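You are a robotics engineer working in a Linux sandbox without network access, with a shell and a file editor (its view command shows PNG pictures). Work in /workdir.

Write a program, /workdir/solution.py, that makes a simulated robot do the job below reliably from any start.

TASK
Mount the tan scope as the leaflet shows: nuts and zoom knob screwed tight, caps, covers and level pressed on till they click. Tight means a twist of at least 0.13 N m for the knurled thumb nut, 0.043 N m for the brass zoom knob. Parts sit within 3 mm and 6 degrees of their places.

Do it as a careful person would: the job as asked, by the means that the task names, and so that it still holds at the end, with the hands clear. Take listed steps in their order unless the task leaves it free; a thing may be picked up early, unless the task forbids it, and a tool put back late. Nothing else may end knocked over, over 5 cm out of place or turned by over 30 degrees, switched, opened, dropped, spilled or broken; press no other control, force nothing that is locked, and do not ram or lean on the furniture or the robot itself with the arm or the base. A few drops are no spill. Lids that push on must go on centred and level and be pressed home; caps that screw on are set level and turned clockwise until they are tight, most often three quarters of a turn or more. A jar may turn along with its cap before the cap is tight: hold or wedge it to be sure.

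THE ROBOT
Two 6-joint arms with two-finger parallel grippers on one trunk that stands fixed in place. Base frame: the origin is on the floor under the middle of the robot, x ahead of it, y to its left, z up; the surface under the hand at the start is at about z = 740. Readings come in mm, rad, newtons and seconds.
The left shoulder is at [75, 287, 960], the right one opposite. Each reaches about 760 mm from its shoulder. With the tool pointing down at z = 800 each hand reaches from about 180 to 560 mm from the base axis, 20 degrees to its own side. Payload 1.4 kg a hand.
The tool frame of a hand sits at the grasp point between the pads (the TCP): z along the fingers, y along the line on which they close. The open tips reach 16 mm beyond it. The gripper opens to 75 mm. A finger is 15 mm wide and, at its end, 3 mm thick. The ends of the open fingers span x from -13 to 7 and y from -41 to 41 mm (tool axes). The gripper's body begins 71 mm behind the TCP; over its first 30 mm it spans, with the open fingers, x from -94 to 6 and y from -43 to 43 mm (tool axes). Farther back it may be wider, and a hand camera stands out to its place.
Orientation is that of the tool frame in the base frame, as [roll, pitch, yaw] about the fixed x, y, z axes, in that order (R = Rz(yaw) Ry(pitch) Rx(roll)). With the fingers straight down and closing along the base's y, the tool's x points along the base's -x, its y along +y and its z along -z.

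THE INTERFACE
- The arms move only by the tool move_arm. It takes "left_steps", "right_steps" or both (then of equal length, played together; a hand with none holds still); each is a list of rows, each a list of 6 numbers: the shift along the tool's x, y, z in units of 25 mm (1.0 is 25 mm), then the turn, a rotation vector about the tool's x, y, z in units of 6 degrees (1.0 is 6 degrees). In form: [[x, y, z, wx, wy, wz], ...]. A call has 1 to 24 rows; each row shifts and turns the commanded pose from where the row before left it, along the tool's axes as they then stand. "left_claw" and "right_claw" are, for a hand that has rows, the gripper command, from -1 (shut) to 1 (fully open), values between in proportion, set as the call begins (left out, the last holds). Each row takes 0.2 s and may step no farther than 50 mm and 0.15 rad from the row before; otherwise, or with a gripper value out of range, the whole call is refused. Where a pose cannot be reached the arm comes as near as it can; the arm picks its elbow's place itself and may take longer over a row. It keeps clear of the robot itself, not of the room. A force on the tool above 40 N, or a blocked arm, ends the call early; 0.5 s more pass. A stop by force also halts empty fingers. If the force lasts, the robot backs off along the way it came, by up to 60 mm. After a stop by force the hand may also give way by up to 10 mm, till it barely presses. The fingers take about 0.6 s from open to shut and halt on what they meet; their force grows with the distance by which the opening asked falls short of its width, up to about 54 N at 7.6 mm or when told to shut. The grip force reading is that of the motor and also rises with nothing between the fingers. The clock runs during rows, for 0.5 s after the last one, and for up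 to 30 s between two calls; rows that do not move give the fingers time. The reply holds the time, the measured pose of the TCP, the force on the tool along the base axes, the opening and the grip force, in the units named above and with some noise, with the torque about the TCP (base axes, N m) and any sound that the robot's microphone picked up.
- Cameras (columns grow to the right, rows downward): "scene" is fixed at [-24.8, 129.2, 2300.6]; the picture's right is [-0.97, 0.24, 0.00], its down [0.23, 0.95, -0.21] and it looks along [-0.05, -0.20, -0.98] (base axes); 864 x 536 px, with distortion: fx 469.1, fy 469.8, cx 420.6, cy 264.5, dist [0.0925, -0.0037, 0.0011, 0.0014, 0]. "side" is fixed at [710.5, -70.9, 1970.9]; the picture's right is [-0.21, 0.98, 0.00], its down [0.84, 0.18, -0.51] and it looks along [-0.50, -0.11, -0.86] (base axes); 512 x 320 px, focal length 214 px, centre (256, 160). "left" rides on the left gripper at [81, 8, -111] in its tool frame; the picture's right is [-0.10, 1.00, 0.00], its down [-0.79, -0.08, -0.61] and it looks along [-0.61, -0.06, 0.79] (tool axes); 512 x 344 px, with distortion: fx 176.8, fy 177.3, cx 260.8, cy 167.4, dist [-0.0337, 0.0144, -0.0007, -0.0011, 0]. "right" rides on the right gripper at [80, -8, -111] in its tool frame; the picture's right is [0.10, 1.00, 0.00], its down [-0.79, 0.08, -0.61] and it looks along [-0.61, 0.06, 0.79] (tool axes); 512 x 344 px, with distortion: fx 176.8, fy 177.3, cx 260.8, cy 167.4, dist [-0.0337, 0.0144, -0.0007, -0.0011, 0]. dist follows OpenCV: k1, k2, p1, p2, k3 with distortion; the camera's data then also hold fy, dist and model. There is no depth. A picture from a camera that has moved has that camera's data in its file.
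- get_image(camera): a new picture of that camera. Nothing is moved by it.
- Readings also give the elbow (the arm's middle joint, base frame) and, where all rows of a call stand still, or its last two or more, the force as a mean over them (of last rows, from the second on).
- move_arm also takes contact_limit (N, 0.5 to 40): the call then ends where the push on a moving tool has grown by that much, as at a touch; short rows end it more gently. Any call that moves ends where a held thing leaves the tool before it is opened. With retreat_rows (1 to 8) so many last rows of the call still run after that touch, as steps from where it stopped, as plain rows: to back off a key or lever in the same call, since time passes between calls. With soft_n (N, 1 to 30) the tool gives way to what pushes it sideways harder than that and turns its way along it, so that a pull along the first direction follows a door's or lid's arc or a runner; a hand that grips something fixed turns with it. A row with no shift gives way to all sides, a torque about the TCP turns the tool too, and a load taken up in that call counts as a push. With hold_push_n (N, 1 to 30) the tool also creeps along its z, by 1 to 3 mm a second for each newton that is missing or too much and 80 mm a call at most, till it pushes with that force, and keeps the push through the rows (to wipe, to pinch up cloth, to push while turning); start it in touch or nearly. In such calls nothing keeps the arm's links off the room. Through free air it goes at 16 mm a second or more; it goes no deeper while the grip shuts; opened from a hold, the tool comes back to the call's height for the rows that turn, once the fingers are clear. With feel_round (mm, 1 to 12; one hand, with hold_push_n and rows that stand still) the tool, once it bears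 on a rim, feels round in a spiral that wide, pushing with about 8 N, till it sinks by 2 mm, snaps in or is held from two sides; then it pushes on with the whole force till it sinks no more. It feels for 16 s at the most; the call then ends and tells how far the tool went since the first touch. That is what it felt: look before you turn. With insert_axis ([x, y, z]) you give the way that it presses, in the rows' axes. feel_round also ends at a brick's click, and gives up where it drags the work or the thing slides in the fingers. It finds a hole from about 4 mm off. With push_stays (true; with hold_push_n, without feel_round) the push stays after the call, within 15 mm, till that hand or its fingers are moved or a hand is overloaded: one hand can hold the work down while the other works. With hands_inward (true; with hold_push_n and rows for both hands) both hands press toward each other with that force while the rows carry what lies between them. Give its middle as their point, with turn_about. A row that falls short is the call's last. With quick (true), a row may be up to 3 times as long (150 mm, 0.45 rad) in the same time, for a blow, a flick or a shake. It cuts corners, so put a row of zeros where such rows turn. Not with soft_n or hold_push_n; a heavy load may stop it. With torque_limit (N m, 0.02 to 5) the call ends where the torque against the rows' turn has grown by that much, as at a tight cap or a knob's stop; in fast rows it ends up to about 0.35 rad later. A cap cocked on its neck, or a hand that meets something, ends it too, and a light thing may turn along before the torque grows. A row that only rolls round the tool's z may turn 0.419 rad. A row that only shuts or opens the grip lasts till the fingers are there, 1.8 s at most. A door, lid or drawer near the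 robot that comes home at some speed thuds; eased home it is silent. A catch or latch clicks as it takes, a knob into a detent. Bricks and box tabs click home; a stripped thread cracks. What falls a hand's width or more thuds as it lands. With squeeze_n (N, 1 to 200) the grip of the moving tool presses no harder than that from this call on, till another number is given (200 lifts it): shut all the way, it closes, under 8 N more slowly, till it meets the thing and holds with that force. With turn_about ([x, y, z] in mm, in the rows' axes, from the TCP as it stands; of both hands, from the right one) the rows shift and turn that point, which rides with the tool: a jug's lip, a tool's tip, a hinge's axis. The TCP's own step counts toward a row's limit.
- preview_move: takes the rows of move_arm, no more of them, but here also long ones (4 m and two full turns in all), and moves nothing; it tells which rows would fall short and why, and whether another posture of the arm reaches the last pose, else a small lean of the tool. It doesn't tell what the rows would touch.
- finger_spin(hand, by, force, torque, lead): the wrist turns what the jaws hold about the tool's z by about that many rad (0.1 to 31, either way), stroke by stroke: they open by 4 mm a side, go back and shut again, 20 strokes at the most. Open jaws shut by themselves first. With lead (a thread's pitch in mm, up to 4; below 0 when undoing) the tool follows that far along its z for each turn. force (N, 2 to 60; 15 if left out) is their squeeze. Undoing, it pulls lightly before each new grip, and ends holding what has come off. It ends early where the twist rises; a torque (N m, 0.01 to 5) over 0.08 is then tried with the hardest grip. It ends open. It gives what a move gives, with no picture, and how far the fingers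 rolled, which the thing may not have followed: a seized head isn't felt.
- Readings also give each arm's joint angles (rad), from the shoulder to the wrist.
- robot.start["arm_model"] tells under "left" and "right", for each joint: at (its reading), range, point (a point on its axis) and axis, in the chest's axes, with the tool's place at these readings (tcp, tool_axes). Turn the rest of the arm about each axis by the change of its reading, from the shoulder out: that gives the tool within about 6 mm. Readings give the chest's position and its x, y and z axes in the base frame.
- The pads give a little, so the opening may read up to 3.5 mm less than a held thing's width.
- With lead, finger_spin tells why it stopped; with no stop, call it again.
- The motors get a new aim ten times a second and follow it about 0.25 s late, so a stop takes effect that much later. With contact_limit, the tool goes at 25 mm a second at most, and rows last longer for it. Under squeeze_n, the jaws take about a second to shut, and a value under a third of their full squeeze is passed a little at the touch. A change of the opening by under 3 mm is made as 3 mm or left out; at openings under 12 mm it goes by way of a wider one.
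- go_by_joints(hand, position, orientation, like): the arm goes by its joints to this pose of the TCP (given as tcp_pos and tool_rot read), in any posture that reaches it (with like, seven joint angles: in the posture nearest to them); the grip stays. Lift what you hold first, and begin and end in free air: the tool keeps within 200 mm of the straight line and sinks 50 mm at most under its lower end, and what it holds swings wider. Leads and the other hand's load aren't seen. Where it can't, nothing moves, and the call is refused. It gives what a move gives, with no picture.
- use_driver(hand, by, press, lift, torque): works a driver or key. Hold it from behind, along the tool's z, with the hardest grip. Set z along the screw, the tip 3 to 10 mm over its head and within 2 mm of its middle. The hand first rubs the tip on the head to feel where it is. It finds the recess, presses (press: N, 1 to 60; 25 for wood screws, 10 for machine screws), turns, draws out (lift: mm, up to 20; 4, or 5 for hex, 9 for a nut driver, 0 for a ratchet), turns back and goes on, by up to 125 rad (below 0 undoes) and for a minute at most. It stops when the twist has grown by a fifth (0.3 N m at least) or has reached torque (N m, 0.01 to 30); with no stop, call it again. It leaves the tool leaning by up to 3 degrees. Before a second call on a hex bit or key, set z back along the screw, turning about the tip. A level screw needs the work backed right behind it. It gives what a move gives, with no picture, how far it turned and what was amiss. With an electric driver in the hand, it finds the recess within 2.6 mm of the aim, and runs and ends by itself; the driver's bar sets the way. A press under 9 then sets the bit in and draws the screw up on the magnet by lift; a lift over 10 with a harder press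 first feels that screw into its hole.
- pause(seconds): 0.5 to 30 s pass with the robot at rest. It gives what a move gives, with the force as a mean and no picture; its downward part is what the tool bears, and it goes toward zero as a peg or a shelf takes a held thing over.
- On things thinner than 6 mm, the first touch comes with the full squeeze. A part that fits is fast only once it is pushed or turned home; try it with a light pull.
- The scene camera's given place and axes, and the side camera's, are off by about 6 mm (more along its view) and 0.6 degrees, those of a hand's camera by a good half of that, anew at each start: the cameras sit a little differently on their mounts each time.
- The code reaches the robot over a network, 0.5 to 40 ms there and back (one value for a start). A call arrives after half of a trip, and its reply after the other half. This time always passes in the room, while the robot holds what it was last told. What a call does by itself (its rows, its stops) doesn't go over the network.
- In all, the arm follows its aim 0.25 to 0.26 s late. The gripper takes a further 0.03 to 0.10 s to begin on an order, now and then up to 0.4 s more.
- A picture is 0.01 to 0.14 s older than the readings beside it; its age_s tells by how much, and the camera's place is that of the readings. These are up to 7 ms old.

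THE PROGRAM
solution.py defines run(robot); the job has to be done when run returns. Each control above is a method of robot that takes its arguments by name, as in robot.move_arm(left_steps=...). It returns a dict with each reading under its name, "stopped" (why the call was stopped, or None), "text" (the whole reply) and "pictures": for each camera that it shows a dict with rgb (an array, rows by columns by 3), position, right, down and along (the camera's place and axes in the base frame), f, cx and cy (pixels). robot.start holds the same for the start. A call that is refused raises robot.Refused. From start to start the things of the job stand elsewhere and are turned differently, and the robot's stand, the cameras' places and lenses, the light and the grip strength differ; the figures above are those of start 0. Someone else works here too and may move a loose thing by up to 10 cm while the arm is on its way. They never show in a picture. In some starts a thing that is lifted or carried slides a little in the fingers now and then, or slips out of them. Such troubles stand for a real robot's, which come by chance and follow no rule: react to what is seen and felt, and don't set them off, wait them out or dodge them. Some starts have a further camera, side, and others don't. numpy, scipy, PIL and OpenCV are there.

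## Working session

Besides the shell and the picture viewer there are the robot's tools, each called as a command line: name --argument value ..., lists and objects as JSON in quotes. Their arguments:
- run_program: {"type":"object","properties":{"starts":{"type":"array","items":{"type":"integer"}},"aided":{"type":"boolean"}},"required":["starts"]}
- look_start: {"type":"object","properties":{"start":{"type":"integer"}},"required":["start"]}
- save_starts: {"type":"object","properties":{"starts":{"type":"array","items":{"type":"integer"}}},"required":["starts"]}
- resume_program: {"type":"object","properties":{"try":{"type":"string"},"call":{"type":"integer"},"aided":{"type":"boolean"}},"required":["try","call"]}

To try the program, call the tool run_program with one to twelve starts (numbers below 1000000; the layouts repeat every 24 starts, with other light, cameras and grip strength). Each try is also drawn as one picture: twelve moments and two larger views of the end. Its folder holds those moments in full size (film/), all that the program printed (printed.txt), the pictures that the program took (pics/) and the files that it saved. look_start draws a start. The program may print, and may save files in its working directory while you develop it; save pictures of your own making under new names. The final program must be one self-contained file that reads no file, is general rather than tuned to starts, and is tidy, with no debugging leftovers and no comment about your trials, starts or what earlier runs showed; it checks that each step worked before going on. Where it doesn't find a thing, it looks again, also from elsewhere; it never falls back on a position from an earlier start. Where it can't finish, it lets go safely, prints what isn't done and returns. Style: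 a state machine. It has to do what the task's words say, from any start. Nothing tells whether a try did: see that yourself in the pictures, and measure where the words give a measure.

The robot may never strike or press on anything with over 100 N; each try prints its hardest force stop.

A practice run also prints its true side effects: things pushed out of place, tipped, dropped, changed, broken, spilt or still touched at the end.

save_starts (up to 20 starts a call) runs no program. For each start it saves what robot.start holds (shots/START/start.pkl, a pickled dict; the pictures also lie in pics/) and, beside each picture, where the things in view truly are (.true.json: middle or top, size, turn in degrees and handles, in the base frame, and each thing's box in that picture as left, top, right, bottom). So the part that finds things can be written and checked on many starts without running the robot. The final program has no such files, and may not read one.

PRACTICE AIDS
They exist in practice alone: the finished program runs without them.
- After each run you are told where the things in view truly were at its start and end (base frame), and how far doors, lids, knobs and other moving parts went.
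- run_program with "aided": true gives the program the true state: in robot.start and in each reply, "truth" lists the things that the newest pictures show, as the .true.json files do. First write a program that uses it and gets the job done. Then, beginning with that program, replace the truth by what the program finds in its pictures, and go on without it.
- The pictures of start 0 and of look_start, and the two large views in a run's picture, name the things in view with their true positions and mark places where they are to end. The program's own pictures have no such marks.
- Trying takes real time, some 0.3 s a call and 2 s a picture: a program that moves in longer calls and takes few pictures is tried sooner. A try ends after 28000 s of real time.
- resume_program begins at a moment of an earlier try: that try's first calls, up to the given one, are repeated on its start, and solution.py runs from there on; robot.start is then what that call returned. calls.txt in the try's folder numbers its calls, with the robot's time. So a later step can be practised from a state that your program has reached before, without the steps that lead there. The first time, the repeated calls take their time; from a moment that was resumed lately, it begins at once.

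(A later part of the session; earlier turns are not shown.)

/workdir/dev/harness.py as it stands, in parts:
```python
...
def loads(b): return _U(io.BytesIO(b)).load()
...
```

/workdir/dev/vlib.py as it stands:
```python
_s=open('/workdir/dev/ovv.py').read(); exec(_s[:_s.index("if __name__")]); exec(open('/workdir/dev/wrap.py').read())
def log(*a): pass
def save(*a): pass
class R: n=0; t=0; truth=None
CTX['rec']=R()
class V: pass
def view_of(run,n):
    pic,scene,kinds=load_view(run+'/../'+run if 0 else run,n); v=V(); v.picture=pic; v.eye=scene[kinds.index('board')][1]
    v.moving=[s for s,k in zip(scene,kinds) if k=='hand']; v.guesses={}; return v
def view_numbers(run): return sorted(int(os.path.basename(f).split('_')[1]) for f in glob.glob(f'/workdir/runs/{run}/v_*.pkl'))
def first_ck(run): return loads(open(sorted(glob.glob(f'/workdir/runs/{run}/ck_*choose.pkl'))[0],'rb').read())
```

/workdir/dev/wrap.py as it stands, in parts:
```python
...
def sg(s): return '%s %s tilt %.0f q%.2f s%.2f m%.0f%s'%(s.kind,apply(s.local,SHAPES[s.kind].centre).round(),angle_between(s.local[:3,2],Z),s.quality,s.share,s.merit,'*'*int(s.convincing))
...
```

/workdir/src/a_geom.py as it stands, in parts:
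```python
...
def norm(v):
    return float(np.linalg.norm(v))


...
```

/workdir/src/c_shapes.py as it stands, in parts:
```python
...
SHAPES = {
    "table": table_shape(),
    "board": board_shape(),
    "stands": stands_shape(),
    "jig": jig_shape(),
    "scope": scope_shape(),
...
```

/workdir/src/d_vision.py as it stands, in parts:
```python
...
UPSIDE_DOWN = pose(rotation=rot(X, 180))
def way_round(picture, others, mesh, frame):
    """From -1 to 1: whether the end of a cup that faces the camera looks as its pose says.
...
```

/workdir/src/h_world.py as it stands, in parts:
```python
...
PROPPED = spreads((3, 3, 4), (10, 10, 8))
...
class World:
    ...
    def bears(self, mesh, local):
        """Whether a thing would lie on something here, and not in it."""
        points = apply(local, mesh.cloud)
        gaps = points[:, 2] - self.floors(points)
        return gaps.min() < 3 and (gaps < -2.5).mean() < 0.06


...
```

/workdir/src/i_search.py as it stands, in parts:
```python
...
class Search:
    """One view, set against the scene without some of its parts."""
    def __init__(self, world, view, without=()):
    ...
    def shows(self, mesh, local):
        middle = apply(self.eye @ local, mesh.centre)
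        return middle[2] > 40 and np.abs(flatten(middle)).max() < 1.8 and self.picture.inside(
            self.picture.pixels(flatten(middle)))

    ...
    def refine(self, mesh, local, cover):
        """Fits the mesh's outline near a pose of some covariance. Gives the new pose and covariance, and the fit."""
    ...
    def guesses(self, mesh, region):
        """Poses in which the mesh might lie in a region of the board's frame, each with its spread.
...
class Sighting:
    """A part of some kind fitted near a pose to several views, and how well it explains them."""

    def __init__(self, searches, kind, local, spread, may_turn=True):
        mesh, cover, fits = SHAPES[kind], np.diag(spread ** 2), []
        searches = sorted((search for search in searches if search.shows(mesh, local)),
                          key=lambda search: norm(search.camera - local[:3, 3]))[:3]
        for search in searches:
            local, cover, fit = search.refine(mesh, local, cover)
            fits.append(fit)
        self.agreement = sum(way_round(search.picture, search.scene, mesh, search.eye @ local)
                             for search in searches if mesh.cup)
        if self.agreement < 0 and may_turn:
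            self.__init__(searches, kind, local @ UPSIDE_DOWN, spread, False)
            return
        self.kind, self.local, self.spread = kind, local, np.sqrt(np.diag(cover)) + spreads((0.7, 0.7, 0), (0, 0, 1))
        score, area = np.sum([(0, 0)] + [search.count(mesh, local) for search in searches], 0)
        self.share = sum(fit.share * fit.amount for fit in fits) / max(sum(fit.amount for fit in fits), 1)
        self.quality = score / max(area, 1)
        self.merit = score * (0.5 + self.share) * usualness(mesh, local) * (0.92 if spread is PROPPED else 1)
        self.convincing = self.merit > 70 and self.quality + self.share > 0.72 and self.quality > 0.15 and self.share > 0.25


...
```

```bash
cd /workdir; export OMP_NUM_THREADS=1; python3 - <<'E'
s=open('/workdir/src/i_search.py').read()
a=s.index('    def __init__(self, searches, kind, local, spread'); b=s.index('        self.kind, self.local, self.spread = kind')
s=s[:a]+'''    def __init__(self, searches, kind, guess, spread):
        mesh = SHAPES[kind]
        searches = sorted((search for search in searches if search.shows(mesh, guess)),
                          key=lambda search: norm(search.camera - guess[:3, 3]))[:3]
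        for local in (guess, guess @ UPSIDE_DOWN):
            cover, fits = np.diag(spread ** 2), []
            for search in searches:
                local, cover, fit = search.refine(mesh, local, cover)
                fits.append(fit)
            self.agreement = sum(way_round(search.picture, search.scene, mesh, search.eye @ local)
                                 for search in searches if mesh.cup)
            if self.agreement >= 0:
                break
'''+s[b:]
open('/workdir/src/i_search.py','w').write(s)
E
cat > dev/t32.py <<'E'
# t32.py RUN views(n,n) kind x,y : sightings of a kind near a place
exec(open('/workdir/dev/vlib.py').read())
run=sys.argv[1]; ns=[int(n) for n in sys.argv[2].split(',')]; kind=sys.argv[3]; near=np.array(eval(sys.argv[4]))
f=[f for f in sorted(glob.glob(f'/workdir/runs/{run}/ck_*.pkl')) if int(f.split('ck_')[1][:4])<=max(ns[0],12)][-1]
j=loads(open(f,'rb').read()); w=j.world
for p in w.parts:
    if p.kind==kind: p.found=False
views=[view_of(run,n) for n in ns]; searches=[Search(w,v) for v in views]; mesh=SHAPES[kind]; out=[]
for n,se in zip(ns,searches):
    for g in se.guesses(mesh,lambda p:norm(p[:2]-near)<60):
        t=Sighting(searches,kind,*g); out.append((t.merit,'%d %s %s a%.1f %s'%(n,'P' if g[1] is PROPPED else 'L',sg(t),t.agreement,w.bears(mesh,t.local))))
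for o in sorted(out)[::-1][:int(sys.argv[5]) if len(sys.argv)>5 else 7]: print(o[1])
print()
E
ls runs/027_start20/v_00[01]*|head -8; python3 dev/t32.py 027_start20 815 'large cap' -73,454; python3 dev/t32.py 027_start20 3,5,8,10 'large cap' -73,454;  python3 dev/t32.py 027_start15 888 'large cap' -179,15 4; python3 dev/t32.py 027_start15 888,891,893 'large cap' -179,15 4
```

```text
runs/027_start20/v_0000_left.pkl
runs/027_start20/v_0000_right.pkl
runs/027_start20/v_0002_left.pkl
runs/027_start20/v_0004_left.pkl
runs/027_start20/v_0007_right.pkl
runs/027_start20/v_0009_right.pkl
runs/027_start20/v_0011_right.pkl
runs/027_start20/v_0014_left.pkl
815 L large cap [-81. 436.  17.] tilt 90 q0.77 s0.35 m796* a1.0 True
815 L large cap [-81. 436.  17.] tilt 90 q0.77 s0.34 m790* a1.0 True
815 P large cap [-75. 448.   9.] tilt 159 q0.77 s0.38 m745* a1.0 False
815 P large cap [-81. 436.  17.] tilt 92 q0.76 s0.36 m742* a1.0 True
815 P large cap [-81. 436.  17.] tilt 91 q0.77 s0.35 m731* a1.0 True
815 P large cap [-72. 464.   0.] tilt 155 q0.80 s0.44 m654* a1.0 True
815 L large cap [-75. 455.   5.] tilt 90 q0.81 s0.34 m652* a1.0 True

888 L large cap [-176.   16.   -2.] tilt 0 q0.82 s0.16 m621 a0.3 True
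888 L large cap [-180.   16.    5.] tilt 90 q0.92 s0.20 m586 a0.5 True
888 L large cap [-180.   16.    5.] tilt 90 q0.92 s0.20 m586 a0.5 True
888 P large cap [-176.   16.   -2.] tilt 0 q0.82 s0.15 m564 a0.3 True

891 L large cap [-180.   15.    5.] tilt 90 q0.87 s0.40 m1430* a0.9 True
893 L large cap [-181.   14.    5.] tilt 90 q0.86 s0.39 m1395* a1.0 True
891 L large cap [-180.   15.    5.] tilt 90 q0.87 s0.33 m1318* a1.0 True
888 L large cap [-180.   15.    5.] tilt 90 q0.87 s0.33 m1309* a1.0 True
Traceback (most recent call last):
  File "/workdir/dev/t32.py", line 8, in <module>
    views=[view_of(run,n) for n in ns]; searches=[Search(w,v) for v in views]; mesh=SHAPES[kind]; out=[]
           ~~~~~~~^^^^^^^
  File "<string>", line 8, in view_of
  File "<string>", line 4, in load_view
IndexError: list index out of range
```

```bash
cd /workdir; wc -l src/*.py; ls dev bak; cat dev/wrap.py; cat dev/mk.sh
```

```text
   109 src/a_geom.py
   229 src/b_mesh.py
   163 src/c_shapes.py
   376 src/d_vision.py
   105 src/e_kinematics.py
   160 src/f_belief.py
   178 src/g_arm.py
   207 src/h_world.py
   267 src/i_search.py
   369 src/j_plan.py
   100 src/k_kit.py
   293 src/l_skills.py
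   439 src/m_job.py
  2995 total
bak:
src_0
src_1
src_2
src_3
src_4
src_5

dev:
P.pkl
all.py
ba.py
c1.py
cfg.py
colours.py
e1.py
e2.py
e3.py
e4.py
errm.py
f.sh
fake.py
fitall.py
fitfinger.py
harness.py
lg.sh
lib0.py
mk.sh
mont.py
ov.py
ovv.py
pm.py
show.py
sub.py
t1.py
t10.py
t11.py
t12.py
t13.py
t14.py
t15.py
t16.py
t17.py
t18.py
t19.py
t2.py
t20.py
t21.py
t22.py
t23.py
t24.py
t25.py
t26.py
t27.py
t28.py
t29.py
t3.py
t30.py
t31.py
t32.py
t4.py
t5.py
t6.py
t7.py
t8.py
t9.py
tr.py
vlib.py
wrap.py
x1.py
x10.py
x2.py
x3.py
x4.py
x5.py
x6.py
x7.py
x8.py
x9.py
xlib.py
zoom.py
# dev wrapper: logs everything the job does
RESUME=None
def HOOK(j): pass
def sid(): return int(os.getcwd().split('start')[-1].split('_')[0])
CTX={}
def truth_near(w,part):
    rec=w.arms[0].robot; T=rec.truth or []
    B=[t for t in T if t['name']=='green work board']
    if B: CTX['B']=np.array([*B[0]['centre'][:2],752.]); CTX['Byaw']=B[0]['yaw']
    if 'B' not in CTX or not T: return ''
    c=apply(w.on_board(part),part.mesh.centre)
    ts=sorted([t for t in T if TN.get(t['name'])==part.kind or part.kind=='jig' and 'jig' in t['name']],key=lambda t:norm(np.array(t['centre'])-CTX['B']-c))
    return 'bel %s'%c.round(1)+(' true %s y%d t%d'%((np.array(ts[0]['centre'])-CTX['B']).astype(int),ts[0]['yaw'],ts[0]['tilt']) if ts else '')
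def wrap(cls,name,after=None,before=None):
    f=getattr(cls,name) if cls else globals()[name]
    @functools.wraps(f)
    def g(*a,**k):
        b=before(*a,**k) if before else None; t=time.process_time(); r=f(*a,**k)
        if after: after(r,b,time.process_time()-t,*a,**k)
        return r
    if cls: setattr(cls,name,g)
    else: globals()[name]=g
def a_look(view,T0,dt,w,arm,watch=(),picture=None):
    n=arm.robot.n
    log('   look',n,arm.side,tw(twist_between(T0,inverse(w.board.pose)@arm.tool)),fitstr(view.fits),'jig',tw(twist_between(pose(),w.jig.local)),'%.1fs'%dt)
    if arm.held: log('    held',tw(twist_between(inverse(CTX['job'].move.grip.local),arm.held.local)),truth_near(w,arm.held))
    open(f'v_{n:04d}_{arm.side}.pkl','wb').write(dumps(([(b.kind,inverse(arm.camera.pose)@b.pose) for b in w.bodies()],[a.hand.opening for a in w.arms],arm.gain)))
wrap(World,'look',a_look,lambda w,arm,*a,**k:inverse(w.board.pose)@arm.tool)
def a_send(r,b,dt,arm,rows,opening=None,**k):
    extra=[l for l in arm.robot.last['text'].split('\n') if l and not l.startswith(('left','right','time_s','chest','stopped'))]
    if arm.stopped or extra: log('   !',arm.robot.n,arm.side,(arm.stopped or '')[:110],extra)
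    if opening is not None and len(rows)<3: log('   fingers',arm.robot.n,opening,'->',arm.hand.opening,arm.robot.last[arm.side+'_gripper_force'])
wrap(Arm,'send',a_send)
def force(arm): return np.array(arm.robot.last[arm.side+'_contact_force'])
def a_settle(r,n,dt,arm,tool,*a): log('   settle %.1f in %d'%(r,arm.robot.n-n),'trim',tw(arm.trim))
wrap(Arm,'settle',a_settle,lambda arm,*a:arm.robot.n)
def a_cmd(r,b,dt,d,h,f=0):
    e=twist_between(d.tool(h),d.arm.tool)
    log('   cmd',d.arm.robot.n,'h %.1f f %d'%(h,f),'off',d.offset.round(1),'rot',(e[3:]/DEG).round(1),'F',(force(d.arm)@d.host.pose[:3,:3]@d.axes).round(0),truth_near(d.world,d.part))
wrap(Descent,'command',a_cmd)
wrap(Descent,'enter',lambda r,b,dt,d,step,drop:log('  ENTER',step.name,r,'aim',b,'h %.1f'%d.height),lambda d,*a:d.offset_at(d.line)[:2].round(1))
def a_stroke(r,b,dt,t,firm,look): log('   stroke',t.arm.robot.n,'firm' if firm else '','stop' if r[0] else '','%.0f'%r[1],'sum %.2f'%(t.turned/360),'off',tw(twist_between(t.tool(t.yaw),t.arm.tool)),truth_near(t.world,t.part))
wrap(Turning,'stroke',a_stroke)
wrap(Turning,'__init__',lambda r,b,dt,t,*a:log('  turning',t.arm.side,t.first,t.last,'lean %.0f'%angle_between(t.grip.local[:3,2],-Z),'%.1fs'%dt))
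def sg(s): return '%s %s tilt %.0f q%.2f s%.2f m%.0f%s'%(s.kind,apply(s.local,SHAPES[s.kind].centre).round(),angle_between(s.local[:3,2],Z),s.quality,s.share,s.merit,'*'*int(s.convincing))
def a_judge(r,b,dt,s,*a):
    if CTX.get('conf'): log('    judge',sg(s))
wrap(Sighting,'__init__',a_judge)
def a_conf(r,b,dt,w,view,part): CTX['conf']=0; log('  confirm',part.kind,r,part.found,truth_near(w,part),'%.1fs'%dt)
wrap(None,'confirm',a_conf,lambda *a:CTX.update(conf=1))
def a_disc(r,parts,dt,w,views):
    log('  discover',len(views),r,[p.kind for p in parts if not p.found],'%.1fs'%dt,'|',audit(w,alltruth(sid())) if len(parts)>11 else [truth_near(w,p) for p in parts if p.found])
wrap(None,'discover',a_disc,lambda w,v:w.missing())
def a_vant(r,b,dt,w,arms,pts,*a,**k): log('   vantage',r and (r[0].side,r[1][:3,3].round(),r[1][:3,2]),'%.1fs'%dt)
wrap(None,'vantage',a_vant)
def a_bp(r,b,dt,w,arm,*a): log('  brace_pose',arm.side,None if r is None else (apply(inverse(w.jig.pose),r[:3,3]).round(),r[:3,2],r[:3,0]),'%.1fs'%dt)
wrap(None,'brace_pose',a_bp)
def a_bear(r,b,dt,br): log('  braced',tw(twist_between(br.tool(0),br.arm.tool)),'F',force(br.arm))
wrap(Brace,'bear_down',a_bear)
def a_route(r,b,dt,w,arm,*a):
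    if dt>1: log('   route %.1fs'%dt,len(r))
wrap(None,'route',a_route)
def a_choose(r,b,dt,j):
    if r.__name__=='approach':
        m=j.move; log('  plan',j.part.kind,j.world.on_board(j.part)[:3,3].round(),m.arm.side,type(m.site).__name__,'cost %.1f (%.1f %.1f %.1f)'%(m.cost,m.grip.cost,m.take.cost,m.leave.cost),'w',m.grip.width,'take z,x',m.take.tool[:3,2],m.take.tool[:3,0],'leave',m.leave.tool[:3,2],m.leave.tool[:3,0],'%.1fs'%dt)
wrap(Job,'choose',a_choose)
def a_rel(r,b,dt,j):
    p=j.part; log('  released',p.kind,truth_near(j.world,p))
wrap(Job,'release',a_rel)
def a_isat(r,b,dt,j,p,frame): log('  is_at',p.kind,r,apply(inverse(frame),p.pose[:3,3]).round(1),'%.1f'%p.mesh.turn_between(p.pose,frame))
wrap(Job,'is_at',a_isat)
def a_tight(r,b,dt,j):
    s=j.todo[0]; p=j.mounted[s]; log('  tightened',apply(inverse(j.seat_of(s)),p.pose[:3,3]).round(1),truth_near(j.world,p))
wrap(Job,'tighten',a_tight)
def state_logger(name):
    f=getattr(Job,name)
    @functools.wraps(f)
    def g(j):
        CTX['state']=name; rec=j.robot; log('STATE',name,j.todo[0].name if j.todo else '-','call',rec.n,'t %.0f'%rec.t,'cpu %.0f'%time.process_time())
        if name in('choose','carry','tighten','assist','insert','inspect','search','recover'): save(j,name)
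        try: return f(j)
        except Exception as e:
            log('TROUBLE' if isinstance(e,Trouble) else 'CRASH '+traceback.format_exc(),name,e); raise
    setattr(Job,name,g)
for _n in 'find_board search choose approach grasp set_aside carry assist insert release tighten inspect recover finish'.split():
    if hasattr(Job,_n): state_logger(_n)
class _P(_P):
    def persistent_id(s,o):
        if isinstance(o,Step): return ('step',STEPS.index(o))
        if isinstance(o,Rec): return ('rec',)
        if isinstance(o,(Mesh,)): return next((('mesh',k) for k,m in SHAPES.items() if m is o),None)
        return super().persistent_id(o)
    def reducer_override(s,o):
        if isinstance(o,Site):
            d=dict(vars(o)); d['leasts']={}; d['stances']={}; return (object.__new__,(type(o),),d)
        return NotImplemented
class _U(_U):
    def persistent_load(s,p):
        if isinstance(p,str): return globals()[p]
        return STEPS[p[1]] if p[0]=='step' else SHAPES[p[1]] if p[0]=='mesh' else CTX.get('rec')
def save(j,name): open(f'ck_{j.robot.n:04d}_{name}.pkl','wb').write(dumps(j))
def load_ck(run,n):
    f=sorted(glob.glob(f'/workdir/runs/{run}/ck_{n:04d}_*.pkl'))[0]
    return loads(open(f,'rb').read()),f.split(f'ck_{n:04d}_')[1][:-4]
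def run(robot):
    if RESUME:
        CTX['rec']=rec=Rec(robot,RESUME[1]); rec.last=robot.start; j,state=load_ck(*RESUME); CTX['job']=j
        j.run(getattr(j,HOOK(j) or state))
    else:
        rec=Rec(robot); CTX['job']=j=Job(rec); j.run()
    log('END',[s.name for s in j.todo],'t %.0f'%rec.t,'calls',rec.n,'cpu %.0f'%time.process_time())
    log('RSS',__import__('resource').getrusage(0).ru_maxrss//1024)
#!/bin/bash
# mk.sh experiment.py : build solution.py from src + harness + experiment
cd /workdir; cat src/?_*.py dev/harness.py "$@" > solution.py; python3 -c "import ast;ast.parse(open('/workdir/solution.py').read())"
```

```bash
cd /workdir; cat src/m_job.py
```

```text
# ---------------------------------------------------------------------------
# The job
# ---------------------------------------------------------------------------

# Places in the board's frame to look at.
OVERVIEWS = [(x, y, 0) for y in (230, -230) for x in (-70, 110)]
CLOSE_VIEWS = [(x, y, 0) for y in (-370, -80, 80, 370) for x in (170, 20, -130)]
MOST_TROUBLES = 10


class Job:
    """The state machine: each state is a method that gives the next one."""

    def __init__(self, robot):
        self.robot, self.world = robot, World(robot)
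        self.todo, self.mounted = list(STEPS), {}
        self.views, self.found_again, self.cleared, self.layings = [], [], [], []
        self.arm = self.world.arms[0]
        self.part = self.move = self.descent = self.drop = self.brace = None
        self.troubles = self.inspections = 0

    def run(self, state=None):
        state = state or self.find_board
        while state and self.troubles < MOST_TROUBLES + 6:
            try:
                state = state()
            except (Trouble, self.robot.Refused) as trouble:
                print("Trouble:", trouble)
                self.troubles += 1
                self.arm.mishaps.append(self.arm.tool)
                state = self.recover if self.troubles < MOST_TROUBLES + 3 else self.finish
        for step in self.todo:
            print("Not done:", step.name)

    # Helpers

    @property
    def helper(self):
        return self.world.other(self.arm)

    def host_of(self, step):
        return self.world.jig if step.host == "jig" else self.world.part(step.host)

    def seat_of(self, step):
        """Where a step's part is to go, once its host has been mounted."""
        before = [other for other in self.todo if other.kind == step.host]
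        return (self.seat_of(before[0]) if before else self.host_of(step).pose) @ step.seat

    def to_come(self, steps):
        """The shapes and poses that some steps will add to the work."""
        return [(SHAPES[step.kind], self.seat_of(step)) for step in steps]

    def loose_parts(self):
        return [part for part in self.world.parts if part.found and part not in self.mounted.values()]

    def ways(self, part):
        return [(arm, grip) for arm in self.world.arms for grip in grips_of(part.kind)]

    def sweep(self, arm, tool, opening=None):
        try:
            path = route(self.world, arm, tool, arm.hand.opening if opening is None else opening)
            if len(path) > 1 and not arm.sweep(path, opening=opening):
                raise Trouble("the %s arm was stopped on its way" % arm.side)
        except Trouble:
            if not arm.held or arm.grips():
                arm.mishaps.append(tool)
            raise

    def park(self, arm):
        tool = pose((270, 450 * arm.sign, 1010), hand_axes(20 * arm.sign, 10))
        try:
            if arm.miss(tool) > 50:
                self.sweep(arm, tool)
        except Trouble:
            self.retreat(arm)
            self.sweep(arm, tool)

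    def travel(self, arm, tool, opening=None):
        """Parks the other arm and takes this one to a pose."""
        self.arm = arm
        self.park(self.helper)
        self.sweep(arm, tool, opening)

    def retreat(self, arm):
        """Draws an empty hand back along its fingers, or else upward."""
        ways = [arm.tool @ pose((0, 0, -BACK_OFF)), shifted(arm.tool, BACK_OFF * Z)]
        costs = reach_cost(arm, np.array(ways)) + crowding(arm, np.array(ways), arm.hand.opening)
        arm.glide(ways[int(np.isinf(costs[0]))], 8)

    def dismiss_helper(self):
        if self.brace:
            self.brace.lift()
        self.brace = None
        self.park(self.helper)

    def view_of(self, points, distance, watch=(), across=None):
        """A view of some points, as a list: it is empty where no hand can get there."""
        found = vantage(self.world, self.world.arms, points, distance, watch, across)
        if not found:
            return []
        self.travel(*found, WIDEST)
        return [self.world.look(self.arm, watch)]

    def view_of_place(self, place, distance):
        return self.view_of(apply(self.world.board.pose, [place]) + 10 * Z, distance)

    def sight_of(self, arm, part):
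        return unit(apply(part.pose, part.mesh.centre) - arm.camera.pose[:3, 3])

    def grip_tool(self, back):
        take = self.move.take
        frame = self.part.mesh.nearest_spin(self.part.pose, take.frame)
        return frame @ inverse(take.frame) @ take.tool @ pose((0, 0, -back))

    def held_grip(self):
        """The planned grip, with the part as it really sits in the fingers."""
        grip = self.move.grip
        return Grip(inverse(self.part.local), grip.point, grip.width, play=grip.opening - grip.width)

    def leave_part(self, host, local, spread):
        self.arm.part_with()
        self.descent = None
        self.part.set(host, local, spread)
        self.retreat(self.arm)

    def lose(self, part):
        part.hand_to(self.world.board)
        part.found = False
        self.mounted = {step: other for step, other in self.mounted.items() if other is not part}

    def is_at(self, part, frame):
        return norm(part.pose[:3, 3] - frame[:3, 3]) < 2.4 and part.mesh.turn_between(part.pose, frame) < 5

    # Finding things

    def find_board(self):
        world = self.world
        pictures = [Picture(self.robot.start["pictures"][arm.side]) for arm in world.arms]
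        for lean in (0, 15, -15, 0):
            if world.locate_board(pictures):
                for arm, picture in zip(world.arms, pictures):
                    world.look(arm, picture=picture)
                return self.search
            for arm in world.arms:
                arm.sweep(joint_path([arm.links.joints, arm.joints_for(pose((300, 190 * arm.sign, 1080), hand_axes(0, lean)))]))
            pictures = [arm.picture() for arm in world.arms]
        print("The work board is nowhere to be seen.")
        return None

    def searches(self):
        """Ever more views: of a lost part's place from two sides, of the whole board, and of its parts from close by."""
        world, views, self.views = self.world, self.views, []
        lost = [part for part in world.missing() if part.parent]
        if len(lost) == 1:
            marks = marks_of(lost[0].mesh, lost[0].pose)
            marks[:, 2] -= max(marks[:, 2].min() - world.board.pose[2, 3] - 10, 0) * (lost[0].kind != "scope")
            views += self.view_of(marks, 230)
            views += self.view_of(marks, 230, across=unit(marks.mean(0) - self.arm.camera.pose[:3, 3]))
            if self.troubles < 3:
                yield views
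        views = views[-2:] + [view for place in OVERVIEWS for view in self.view_of_place(place, 280)]
        yield views
        close = []
        for place in CLOSE_VIEWS:
            close = close[-1:] + self.view_of_place(place, 220)
            yield close + sorted(views, key=lambda view: norm(inverse(view.eye)[:3, 3] - place))[:2]

    def search(self):
        world = self.world
        before = {part: world.on_board(part) for part in world.missing() if part.parent}
        if not any(discover(world, views) for views in self.searches()):
            print("Not found:", ", ".join(part.kind for part in world.missing()))
            self.troubles += 3
        self.found_again = [part for part, local in before.items()
                            if part.found and norm(world.on_board(part)[:3, 3] - local[:3, 3]) < 6]
        return self.choose

    # Planning

    def choose(self):
        if self.troubles >= MOST_TROUBLES:
            return self.finish
        if not self.todo:
            return self.inspect
        step = self.todo[0]
        if step in self.mounted:
            return self.tighten
        if not any(part.kind == step.kind for part in self.loose_parts()):
            return self.search
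        plan = step.kind == "scope" and self.plan_clearing() or self.plan_step(step)
        if not plan:
            for part in self.loose_parts():
                part.found = part.kind != step.kind
            raise Trouble("no way to take the %s to its place" % step.kind)
        self.part, self.move = plan
        return self.approach

    def stops_for(self, part):
        """Free places for a part that the finished work leaves free too."""
        steps = [step for step in self.todo if step.kind != part.kind and step.kind in ("scope", "big cover", "small cover")]
        return free_sites(self.world, part, Clearance(self.world, [part], self.to_come(steps * (part.kind != "scope"))))

    def plan_step(self, step):
        """A part and a move for a step. One that lies awkwardly is first laid down somewhere better."""
        plan, bound = None, 30.0
        parts = [part for part in self.loose_parts() if part.kind == step.kind]
        seats = {part: Seat(Clearance(self.world, [part]), step, self.seat_of(step)) for part in parts}
        for layings, bearable in enumerate((0, 16 if step.kind == "scope" else 9, 29)):
            for part, seat in seats.items():
                if bound > bearable and self.layings.count(part) + layings < 7:
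                    source, stops = Source(seat.clearance, part, askew=layings > 0), layings and self.stops_for(part)
                    move = plan_moves(self.ways(part), source, seat, bound if plan else 30 + 10 * layings, stops or (), layings)
                    if move:
                        plan, bound = (part, move), move.cost
        return plan

    def plan_clearing(self):
        """A part and a move for it, if it would be hard to get at when its turn comes."""
        world, scope = self.world, self.world.part("scope")
        for part in self.loose_parts():
            if part is not scope and part not in self.cleared + self.layings:
                own = next(step for step in self.todo if step.kind == part.kind)
                later = Clearance(world, [part, scope], self.to_come(self.todo[:self.todo.index(own)]))
                ways, source = self.ways(part), Source(Clearance(world, [part]), part, askew=True)
                cost = least_cost(ways, Source(later, part, askew=True), 30)
                if cost > 6 and least_cost(ways, source, 30) < cost - 3:
                    move = plan_moves(ways, source, Seat(later, own, self.seat_of(own)), 35, self.stops_for(part), 1)
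                    if move:
                        return part, move
                self.cleared.append(part)
        return None

    # Taking a part

    def approach(self):
        world, part, arm = self.world, self.part, self.move.arm
        planned = world.on_board(part)
        self.travel(arm, self.grip_tool(BACK_OFF), self.move.grip.opening)
        view = world.look(arm, [part])
        there, self.found_again = part in self.found_again or confirm(world, view, part), []
        now = world.on_board(part)
        if there and norm(now[:3, 3] - planned[:3, 3]) < 4 and part.mesh.turn_between(now, planned) < 9:
            return self.grasp
        self.troubles += 0.5
        if there:
            return self.choose
        self.views, part.found = [view], False
        return self.search

    def grasp(self):
        world, part, arm, grip = self.world, self.part, self.arm, self.move.grip
        arm.settle(self.grip_tool(13), 3, 2)
        world.look(arm, [part])
        arm.glide(self.grip_tool(0), 6)
        if arm.miss(self.grip_tool(0)) > 6 or arm.settle(self.grip_tool(0)) > 4:
            part.found = False
            raise Trouble("the fingers can't get round the %s" % part.kind)
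        if not -4 < arm.fingers(0, squeeze_n=200) - grip.width < 2.5:
            part.found = False
            raise Trouble("the fingers missed the %s" % part.kind)
        arm.pick_up(part, grip)
        arm.glide(shifted(arm.tool, BACK_OFF * Z), 8)
        if not arm.grips():
            raise Trouble("the %s slipped out" % part.kind)
        world.look(arm)
        return self.carry if isinstance(self.move.site, Seat) else self.set_aside

    def set_aside(self):
        """Lays the held part down on a free spot."""
        world, part, arm, grip = self.world, self.part, self.arm, self.held_grip()
        stance = not isinstance(self.move.site, Seat) and self.move.site.stance(arm, grip)
        if not stance:
            stances = [site.stance(arm, grip) for site in self.stops_for(part)]
            stance = min(filter(None, stances), key=lambda stance: stance.cost, default=self.move.take)
        descent = Descent(world, arm, world.board, stance.frame, Z, 15 if part.kind == "scope" else 3)
        self.travel(arm, descent.tool(BACK_OFF))
        self.descent = descent
        descent.look()
        descent.hover(descent.entry + 7)
        descent.slide(-8)
        descent.relax()
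        arm.fingers(self.move.grip.opening)
        self.leave_part(world.board, descent.rest, LYING)
        self.layings.append(part)
        view = world.look(arm, [part])
        if confirm(world, view, part):
            return self.choose
        self.views, part.found = [view], False
        return self.search

    # Mounting it

    def carry(self):
        world, arm, step = self.world, self.arm, self.todo[0]
        seat = self.seat_of(step)
        site = Seat(Clearance(world, [self.part]), step, seat)
        stance = site.stance(arm, self.held_grip())
        if not stance:
            if travel_between(self.part.local, inverse(self.move.grip.local)) > 15 or arm.mishaps:
                return self.set_aside
            site, stance = self.move.site, self.move.leave
        self.drop = site.drop_of(stance)
        frame = self.part.mesh.nearest_spin(seat, stance.frame)
        descent = Descent(world, arm, self.host_of(step), frame, seat[:3, 2], step.entry)
        self.travel(arm, descent.tool(step.entry + 15))
        self.descent = descent
        descent.look()
        return self.assist

    def assist(self):
        """The free hand holds the work down where it could slide, and else watches from another side."""
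        world, step, helper = self.world, self.todo[0], self.helper
        home = self.descent.tool(self.drop)
        others = [self.arm.balls_at(tool, self.move.grip.opening) for tool in [home] + self.move.site.passages(home)]
        for _ in range(3):
            try:
                tool = step.braces and brace_pose(world, helper, apply(world.jig.pose, step.braces), others)
                if isinstance(tool, np.ndarray):
                    self.sweep(helper, shifted(tool, BACK_OFF * Z), 0)
                    self.brace = Brace(world, helper, tool)
                    self.brace.bear_down()
                    break
                seated = (self.part.mesh, home @ self.part.local)
                found = vantage(world, [helper], marks_of(*seated), 210, [self.part],
                                self.sight_of(self.arm, self.part), others, [seated])
                if found:
                    self.sweep(*found, WIDEST)
                    self.descent.eyes.append(helper)
                break
            except Trouble as trouble:
                print("Trouble:", trouble)
                helper.mishaps.append(helper.tool)
                self.dismiss_helper()
        return self.insert

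    def insert(self):
        step, descent = self.todo[0], self.descent
        for aim in [np.zeros(2)] * 3 + SPIRAL[:8]:
            if norm(aim) < step.play - 0.4:
                descent.hover(step.entry + 5, aim)
                if descent.enter(step, self.drop):
                    return self.release
        raise Trouble("the %s doesn't go on" % step.name)

    def release(self):
        """Lets go. A part that hasn't been felt to hold has to be seen in its place."""
        step, part, descent = self.todo[0], self.part, self.descent
        host, local = descent.host, descent.rest @ pose((0, 0, self.drop if step.thread else 0))
        descent.let_go(self.move.grip.opening)
        self.leave_part(host, local, spreads(1.5, 2.5))
        views = [self.world.look(arm, [part]) for arm in descent.eyes]
        self.dismiss_helper()
        if not (step.snaps or step.twist):
            if not any(view.fits[part].good for view in views):
                views += self.view_of(marks_of(part.mesh, part.pose), 200, [part])
            if not any(view.fits[part].good for view in views) or not self.is_at(part, host.pose @ local):
                self.views = views[-1:]
                self.lose(part)
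                raise Trouble("the %s doesn't sit right" % step.name)
        self.mounted[step] = part
        if step.kind != "scope":
            part.set(host, local, spreads(0.5, 1))
        return self.tighten if step.thread else self.next_step

    def tighten(self):
        world, step = self.world, self.todo[0]
        self.part = self.mounted[step]
        turning = Turning(world, self.part, self.host_of(step), step)
        arm = turning.arm
        self.travel(arm, turning.tool(turning.yaw, BACK_OFF), turning.grip.opening)
        world.look(arm)
        arm.settle(turning.tool(turning.yaw, 18), 3, 2)
        world.look(arm)
        arm.glide(turning.tool(turning.yaw), 6)
        arm.settle(turning.tool(turning.yaw))
        turning.tighten()
        return self.next_step

    def next_step(self):
        self.todo.pop(0)
        self.troubles = 0
        for arm in self.world.arms:
            arm.mishaps.clear()
        return self.choose

    # Ending, and mending

    def inspect(self):
        """Looks the work over from both ends. A part that has come off is put on again."""
        self.inspections += 1
        views = []
        for end in (1, -1):
            marks = apply(self.world.jig.pose, [(0, 60 * end, 100), (0, 150 * end, 90)])
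            views += self.view_of(marks, 220, list(self.mounted.values()))
        for step, part in list(self.mounted.items()):
            fits = [view.fits[part] for view in views if view.fits[part].amount > 40]
            if step.snaps and fits and max(fit.share for fit in fits) < 0.15:
                self.lose(part)
                self.todo.append(step)
            elif not self.is_at(part, self.seat_of(step)):
                print("Seems out of place:", step.name)
        return self.choose if self.todo and self.inspections < 3 else self.finish

    def recover(self):
        """Gets the hands clear, and goes on from what can be seen and felt."""
        world, arm, descent = self.world, self.arm, self.descent
        self.descent = None
        if arm.held and arm.grips():
            if descent:
                descent.withdraw()
            self.dismiss_helper()
            return self.set_aside
        if arm.held:
            # What falls may knock other parts about.
            for part in [part for part in self.loose_parts() if part is arm.held or arm.held.kind == "scope"]:
                self.lose(part)
            arm.part_with()
        for part in world.missing():
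            if part.parent:
                self.lose(part)
        arm.command = arm.links.reading
        arm.fingers(min(arm.hand.opening + 12, WIDEST))
        self.retreat(arm)
        world.look(arm)
        self.dismiss_helper()
        return self.search if world.missing() and self.troubles < MOST_TROUBLES else self.choose

    def finish(self):
        """Sets down whatever is still held, and parks both arms."""
        if self.arm.held:
            self.arm.glide(shifted(self.arm.tool, Z * (TABLE_TOP - self.arm.tool[2, 3])), contact_limit=8)
            self.arm.fingers(self.move.grip.opening)
            self.leave_part(self.world.board, self.world.on_board(self.part), PROPPED)
        self.dismiss_helper()
        self.park(self.arm)


def run(robot):
    Job(robot).run()
```

```bash
cd /workdir; cat src/l_skills.py
```

```text
# ---------------------------------------------------------------------------
# Working in touch: guiding a part home, holding the work, and screwing a part down
# ---------------------------------------------------------------------------

# Offsets to try, one after the other, when a part lands on the rim of its seat.
SPIRAL = [rot(Z, 137.5 * k)[:2, 0] * 0.8 * math.sqrt(k) for k in range(1, 15)]
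NUDGED = spreads((0.5, 0.5, 0), (0, 0, 0.25))


class Descent:
    """Takes the part in a hand straight down to a frame that is fixed to a host; above 'entry' it
    is in free air. The hand keeps to one line, which is drawn anew only by 'aim' and 'stay'."""

    def __init__(self, world, arm, host, frame, up, entry):
        self.world, self.arm, self.part, self.host, self.entry = world, arm, arm.held, host, entry
        self.rest = inverse(host.pose) @ frame
        self.axes = host.pose[:3, :3].T @ align(Z, up)
        self.eyes, self.twist = [arm], 0.0
        self.aim(np.zeros(2))

    def aim(self, aside):
        self.line = shifted(self.rest, self.axes[:, :2] @ aside) @ inverse(self.part.local)

    def stay(self):
        self.line, self.twist = inverse(self.host.pose) @ self.arm.tool, 0.0

    def offset_at(self, tool):
        """Where the part is, sideways and up from its rest, for a tool pose in the host's frame."""
        return (apply(tool, self.part.local[:3, 3]) - self.rest[:3, 3]) @ self.axes

    @property
    def offset(self):
        return self.offset_at(inverse(self.host.pose) @ self.arm.tool)

    @property
    def height(self):
        return self.offset[2]

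    def tool(self, height):
        twist = self.rest @ pose(rotation=rot(Z, -self.twist)) @ inverse(self.rest)
        return self.host.pose @ twist @ shifted(self.line, self.axes[:, 2] * (height - self.offset_at(self.line)[2]))

    def look(self):
        """Looks with each camera that is at hand; False if none of them makes out the part."""
        if not self.arm.grips():
            raise Trouble("the %s slipped out" % self.part.kind)
        return any([self.world.look(arm, [self.host]).fits[self.part].good for arm in self.eyes])

    def hover(self, height, aside=np.zeros(2)):
        """Holds the part at a height and looks, till the pictures agree."""
        self.aim(aside)
        for _ in range(4):
            self.arm.settle(self.tool(height), 1.2)
            self.look()
            self.aim(aside)
            if self.arm.miss(self.tool(height)) < 1.5:
                break
        if self.arm.settle(self.tool(height), 0.6, 5) > 4:
            raise Trouble("the %s can't be brought over its place" % self.part.kind)

    def command(self, height, force=0.0):
        up = self.host.pose[:3, :3] @ self.axes[:, 2]
        self.arm.drive([self.arm.command_for(self.tool(height), -force * up)], step=4)
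        if not self.arm.grips():
            raise Trouble("the %s slipped out" % self.part.kind)
        if self.arm.fell_short:
            raise Trouble("the %s arm has no room" % self.arm.side)

    def slide(self, goal):
        """Moves the part up or down by small steps; False if it is held back."""
        start = self.height
        for target in np.linspace(start, goal, math.ceil(abs(goal - start) / 2.5) + 1)[1:]:
            self.command(target)
            if abs(self.height - target) > 5:
                return False
            if min(self.height, target) > self.entry + 1.5:
                self.arm.trim += 0.5 * twist_between(self.arm.tool, self.tool(target))
        return True

    def push(self, force):
        self.command(max(self.height - 1, -2), force)

    def relax(self):
        """Takes the strain out of the arm, and leaves the part just touching."""
        self.line = shifted(self.line, self.axes[:, :2] @ (self.offset - self.offset_at(self.line))[:2])
        self.command(self.height - 1)
        self.arm.hand.loosen(PLAY)
        self.world.jig.loosen(NUDGED)

    def withdraw(self):
        """Lifts the part straight up from wherever it has got to."""
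        self.stay()
        self.slide(max(self.entry + 5, self.height + 3))

    def last_sound(self):
        return (["none"] + re.findall("snap|click|pop", " ".join(self.world.heard)))[-1]

    def clicked(self):
        return self.last_sound() in ("snap", "click")

    def came_undone(self):
        return self.last_sound() == "pop"

    def press(self):
        """Pushes ever harder, till the part clicks or the work gives way. It eases off slowly,
        as a jerk of the hand prises the part loose again."""
        for _ in range(3):
            for force in range(7, 32, 3):
                self.push(force)
                if self.clicked() or self.height < -3.7 - 0.25 * force:
                    break
            for share in (2 / 3, 1 / 3, 0):
                self.push(3 + share * (force - 3))
            if not self.came_undone():
                break
        self.world.jig.loosen(NUDGED)

    def screw_in(self, degrees):
        for self.twist in np.linspace(0, degrees, 4)[1:]:
            self.command(self.height - 3)

    def is_fast(self):
        """Whether the part resists a light pull; if it doesn't, it is drawn out."""
        if self.slide(self.height + 12):
            return False
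        self.relax()
        return True

    def lower(self, step, drop):
        """Lowers the part as far as it goes under a light push."""
        self.slide(drop if step.falls else drop - 7)
        if self.height > step.inside - 2 and not self.clicked():
            self.push(5)
        if not (step.snaps and self.height < 3):
            self.relax()
            self.look()

    def tap_round(self):
        """From the rim, taps round in a spiral; whether the part has sunk."""
        rim = self.height
        for aside in SPIRAL:
            self.aim(aside)
            self.command(rim + 4.5)
            self.command(rim - 6)
            if self.height < rim - 2.7:
                return True
        return False

    def enter(self, step, drop):
        """One attempt to put a step's part on; after a miss it is lifted clear again."""
        self.world.heard.clear()
        self.lower(step, drop)
        play = step.play
        if max(step.inside, step.entry - 5) <= self.height < step.entry + 3 and self.tap_round():
            self.lower(step, drop)
            play += 1.7
        inside = drop - 5 < self.height < step.inside and norm(self.offset[:2]) < play
        if step.snaps and (inside or self.height < 3):
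            self.press()
            inside = self.clicked() or not self.came_undone() and self.is_fast()
        elif inside and step.twist:
            self.screw_in(step.twist)
            inside = self.is_fast()
        if not inside:
            self.withdraw()
        return inside

    def let_go(self, opening):
        """Opens the fingers. A part that comes undone meanwhile is pressed home again."""
        for _ in range(4):
            self.arm.fingers(opening)
            if not self.came_undone():
                return
            self.arm.fingers(0)
            self.press()
        raise Trouble("the %s doesn't stay on" % self.part.kind)


class Brace:
    """The free hand's shut fingertips bear down on the work, so that it can neither slide nor tip."""

    def __init__(self, world, arm, tool):
        self.world, self.arm, self.touch = world, arm, inverse(world.jig.pose) @ tool

    def tool(self, height):
        return shifted(self.world.jig.pose @ self.touch, height * Z)

    def bear_down(self):
        arm = self.arm
        for height in (16, 7):
            self.world.look(arm)
            arm.settle(self.tool(height), 1.5, 3)
        for height, force in ((0, 0), (-1, 5), (-1, 10), (-1, 15)):
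            arm.drive([arm.command_for(self.tool(height), -force * Z)], step=4)
            off = arm.tool[:3, 3] - self.tool(0)[:3, 3]
            if abs(off[2]) > 5 + force / 2 or norm(off[:2]) > 10:
                raise Trouble("the %s hand finds no hold on the work" % arm.side)

    def lift(self):
        self.arm.drive([self.arm.command_for(self.tool(height)) for height in (0, 5, BACK_OFF)], step=5)


class Turning:
    """Screws a part down stroke by stroke, with the fingertips round its head."""

    def __init__(self, world, part, host, step):
        self.world, self.part, self.host, self.seat, self.thread = world, part, host, step.seat, step.thread
        self.turned = 360 * (self.thread.loose - np.clip(self.height, 0, self.thread.loose)) / PITCH
        clearance = Clearance(world, [part])
        options = [self.longest_stroke(clearance, arm, lean, depth)
                   for arm in world.arms for lean in (0, 10, -10, 20, -20, 30, -30) for depth in (7.2, 5.5)]
        _, self.arm, self.grip, self.first, self.last = max(options, key=lambda option: option[0])
        if self.first - self.last < 40:
            raise Trouble("no room to turn the %s" % part.kind)
        self.yaw = (self.first + self.last) / 2

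    @property
    def height(self):
        return apply(inverse(self.host.pose @ self.seat), self.part.pose[:3, 3])[2]

    def longest_stroke(self, clearance, arm, lean, depth):
        """A merit, the arm, the grip, and the first and last yaw of a clockwise stroke.
        The fingertips reach 'depth' below the top of the part when it is home."""
        grip = grip_at((0, 0, self.thread.top - depth + 5.7), Y, rot(Y, lean) @ -Z, self.thread.width, 9, play=8)
        tools = self.host.pose @ self.seat @ pose(np.zeros((36, 3)), spun(Z, np.arange(0, 360, 10) * DEG)) @ grip.local
        reach = np.maximum(reach_cost(arm, tools), reach_cost(arm, tools + pose(BACK_OFF * Z) - pose()) / 2)
        usable = (reach < 1.5) & (crowding(arm, tools, grip.opening) < 1.8)
        good = [free and clearance.of_hand(grip.hulls, tool) > 2 for free, tool in zip(usable, tools)]
        count, start = max((len(list(itertools.takewhile(bool, np.roll(good, -start)))), start) for start in range(36))
        spare = max(count - 21, 0) / 2
        merit = min(count, 21) - abs(lean) / 4 + spare / 4 + depth
        return merit, arm, grip, 10 * (start + count - 1 - spare), 10 * (start + spare)

    def tool(self, yaw, above=0.0):
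        return self.host.pose @ self.seat @ pose((0, 0, above), rot(Z, yaw)) @ self.grip.local

    def swing(self, yaw, pace, **options):
        """Rolls the hand about the part, 'pace' degrees a row; False if the twist stopped it."""
        shares = np.linspace(0, 1, min(math.ceil(abs(yaw - self.yaw) / pace) + 2, 24) + 1)[1:]
        yaws = self.yaw + (yaw - self.yaw) * (shares / 2 + (1 - np.cos(np.pi * shares)) / 4)
        arrived = self.arm.drive([self.arm.command_for(self.tool(between)) for between in yaws], **options)
        middle = (self.yaw + yaw) / 2
        self.yaw = middle + twist_between(self.tool(middle), self.arm.tool)[5] / DEG
        if self.arm.fell_short:
            raise Trouble("the %s arm has no room for its stroke" % self.arm.side)
        return arrived

    def look(self):
        self.world.jig.loosen(1.5 * NUDGED)
        self.world.look(self.arm, [self.host])

    def stroke(self, firm, look):
        """Takes a new grip and turns. Gives whether the twist ended it, and how far it went."""
        arm, middle = self.arm, (self.first + self.last) / 2
        start, end = (middle + 20, middle - 20) if firm else (self.first, self.last)
        self.swing(start, 20, quick=True)
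        if look:
            self.look()
        if arm.settle(self.tool(start), 1.5, 3) > 5:
            raise Trouble("the fingers can't get round the %s" % self.part.kind)
        width = arm.fingers(0, squeeze_n=200 if firm else 12)
        if abs(width - self.thread.width + 0.7) > 3:
            self.part.found = width > 4
            raise Trouble("the fingers missed the %s" % self.part.kind)
        self.yaw = start
        if firm:
            stopped = not self.swing(end, 2, torque_limit=self.thread.firm)
        else:
            stopped = not self.swing(end, 15, torque_limit=self.thread.snug, quick=True)
        arm.fingers(self.grip.opening)
        self.turned += start - self.yaw
        self.part.local = self.seat @ pose((0, 0, max(self.thread.loose - PITCH * self.turned / 360, 0)))
        return stopped, start - self.yaw

    def tighten(self):
        """Runs the part down with a light grip, then makes firm strokes till two of them hardly turn it."""
        expected = 360 * self.thread.loose / PITCH
        firm, short_strokes = False, 0
        for count in itertools.count(1):
            stopped, gain = self.stroke(firm, count % 4 == 0 or firm and not short_strokes)
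            short_strokes = short_strokes + 1 if firm and stopped and gain < 15 else 0
            if short_strokes == 2:
                break
            if self.turned > 2.2 * expected or count > 120:
                raise Trouble("the %s doesn't get tight" % self.part.kind)
            firm = stopped or not firm and self.turned > 1.2 * expected
        self.arm.glide(self.tool(self.yaw, BACK_OFF), 8)
        self.part.loosen(spreads((0.3, 0.3, 2), 0.5))
        self.look()
        if self.turned < 0.75 * expected and self.height > 1.5:
            raise Trouble("the %s stopped short of its seat" % self.part.kind)
```

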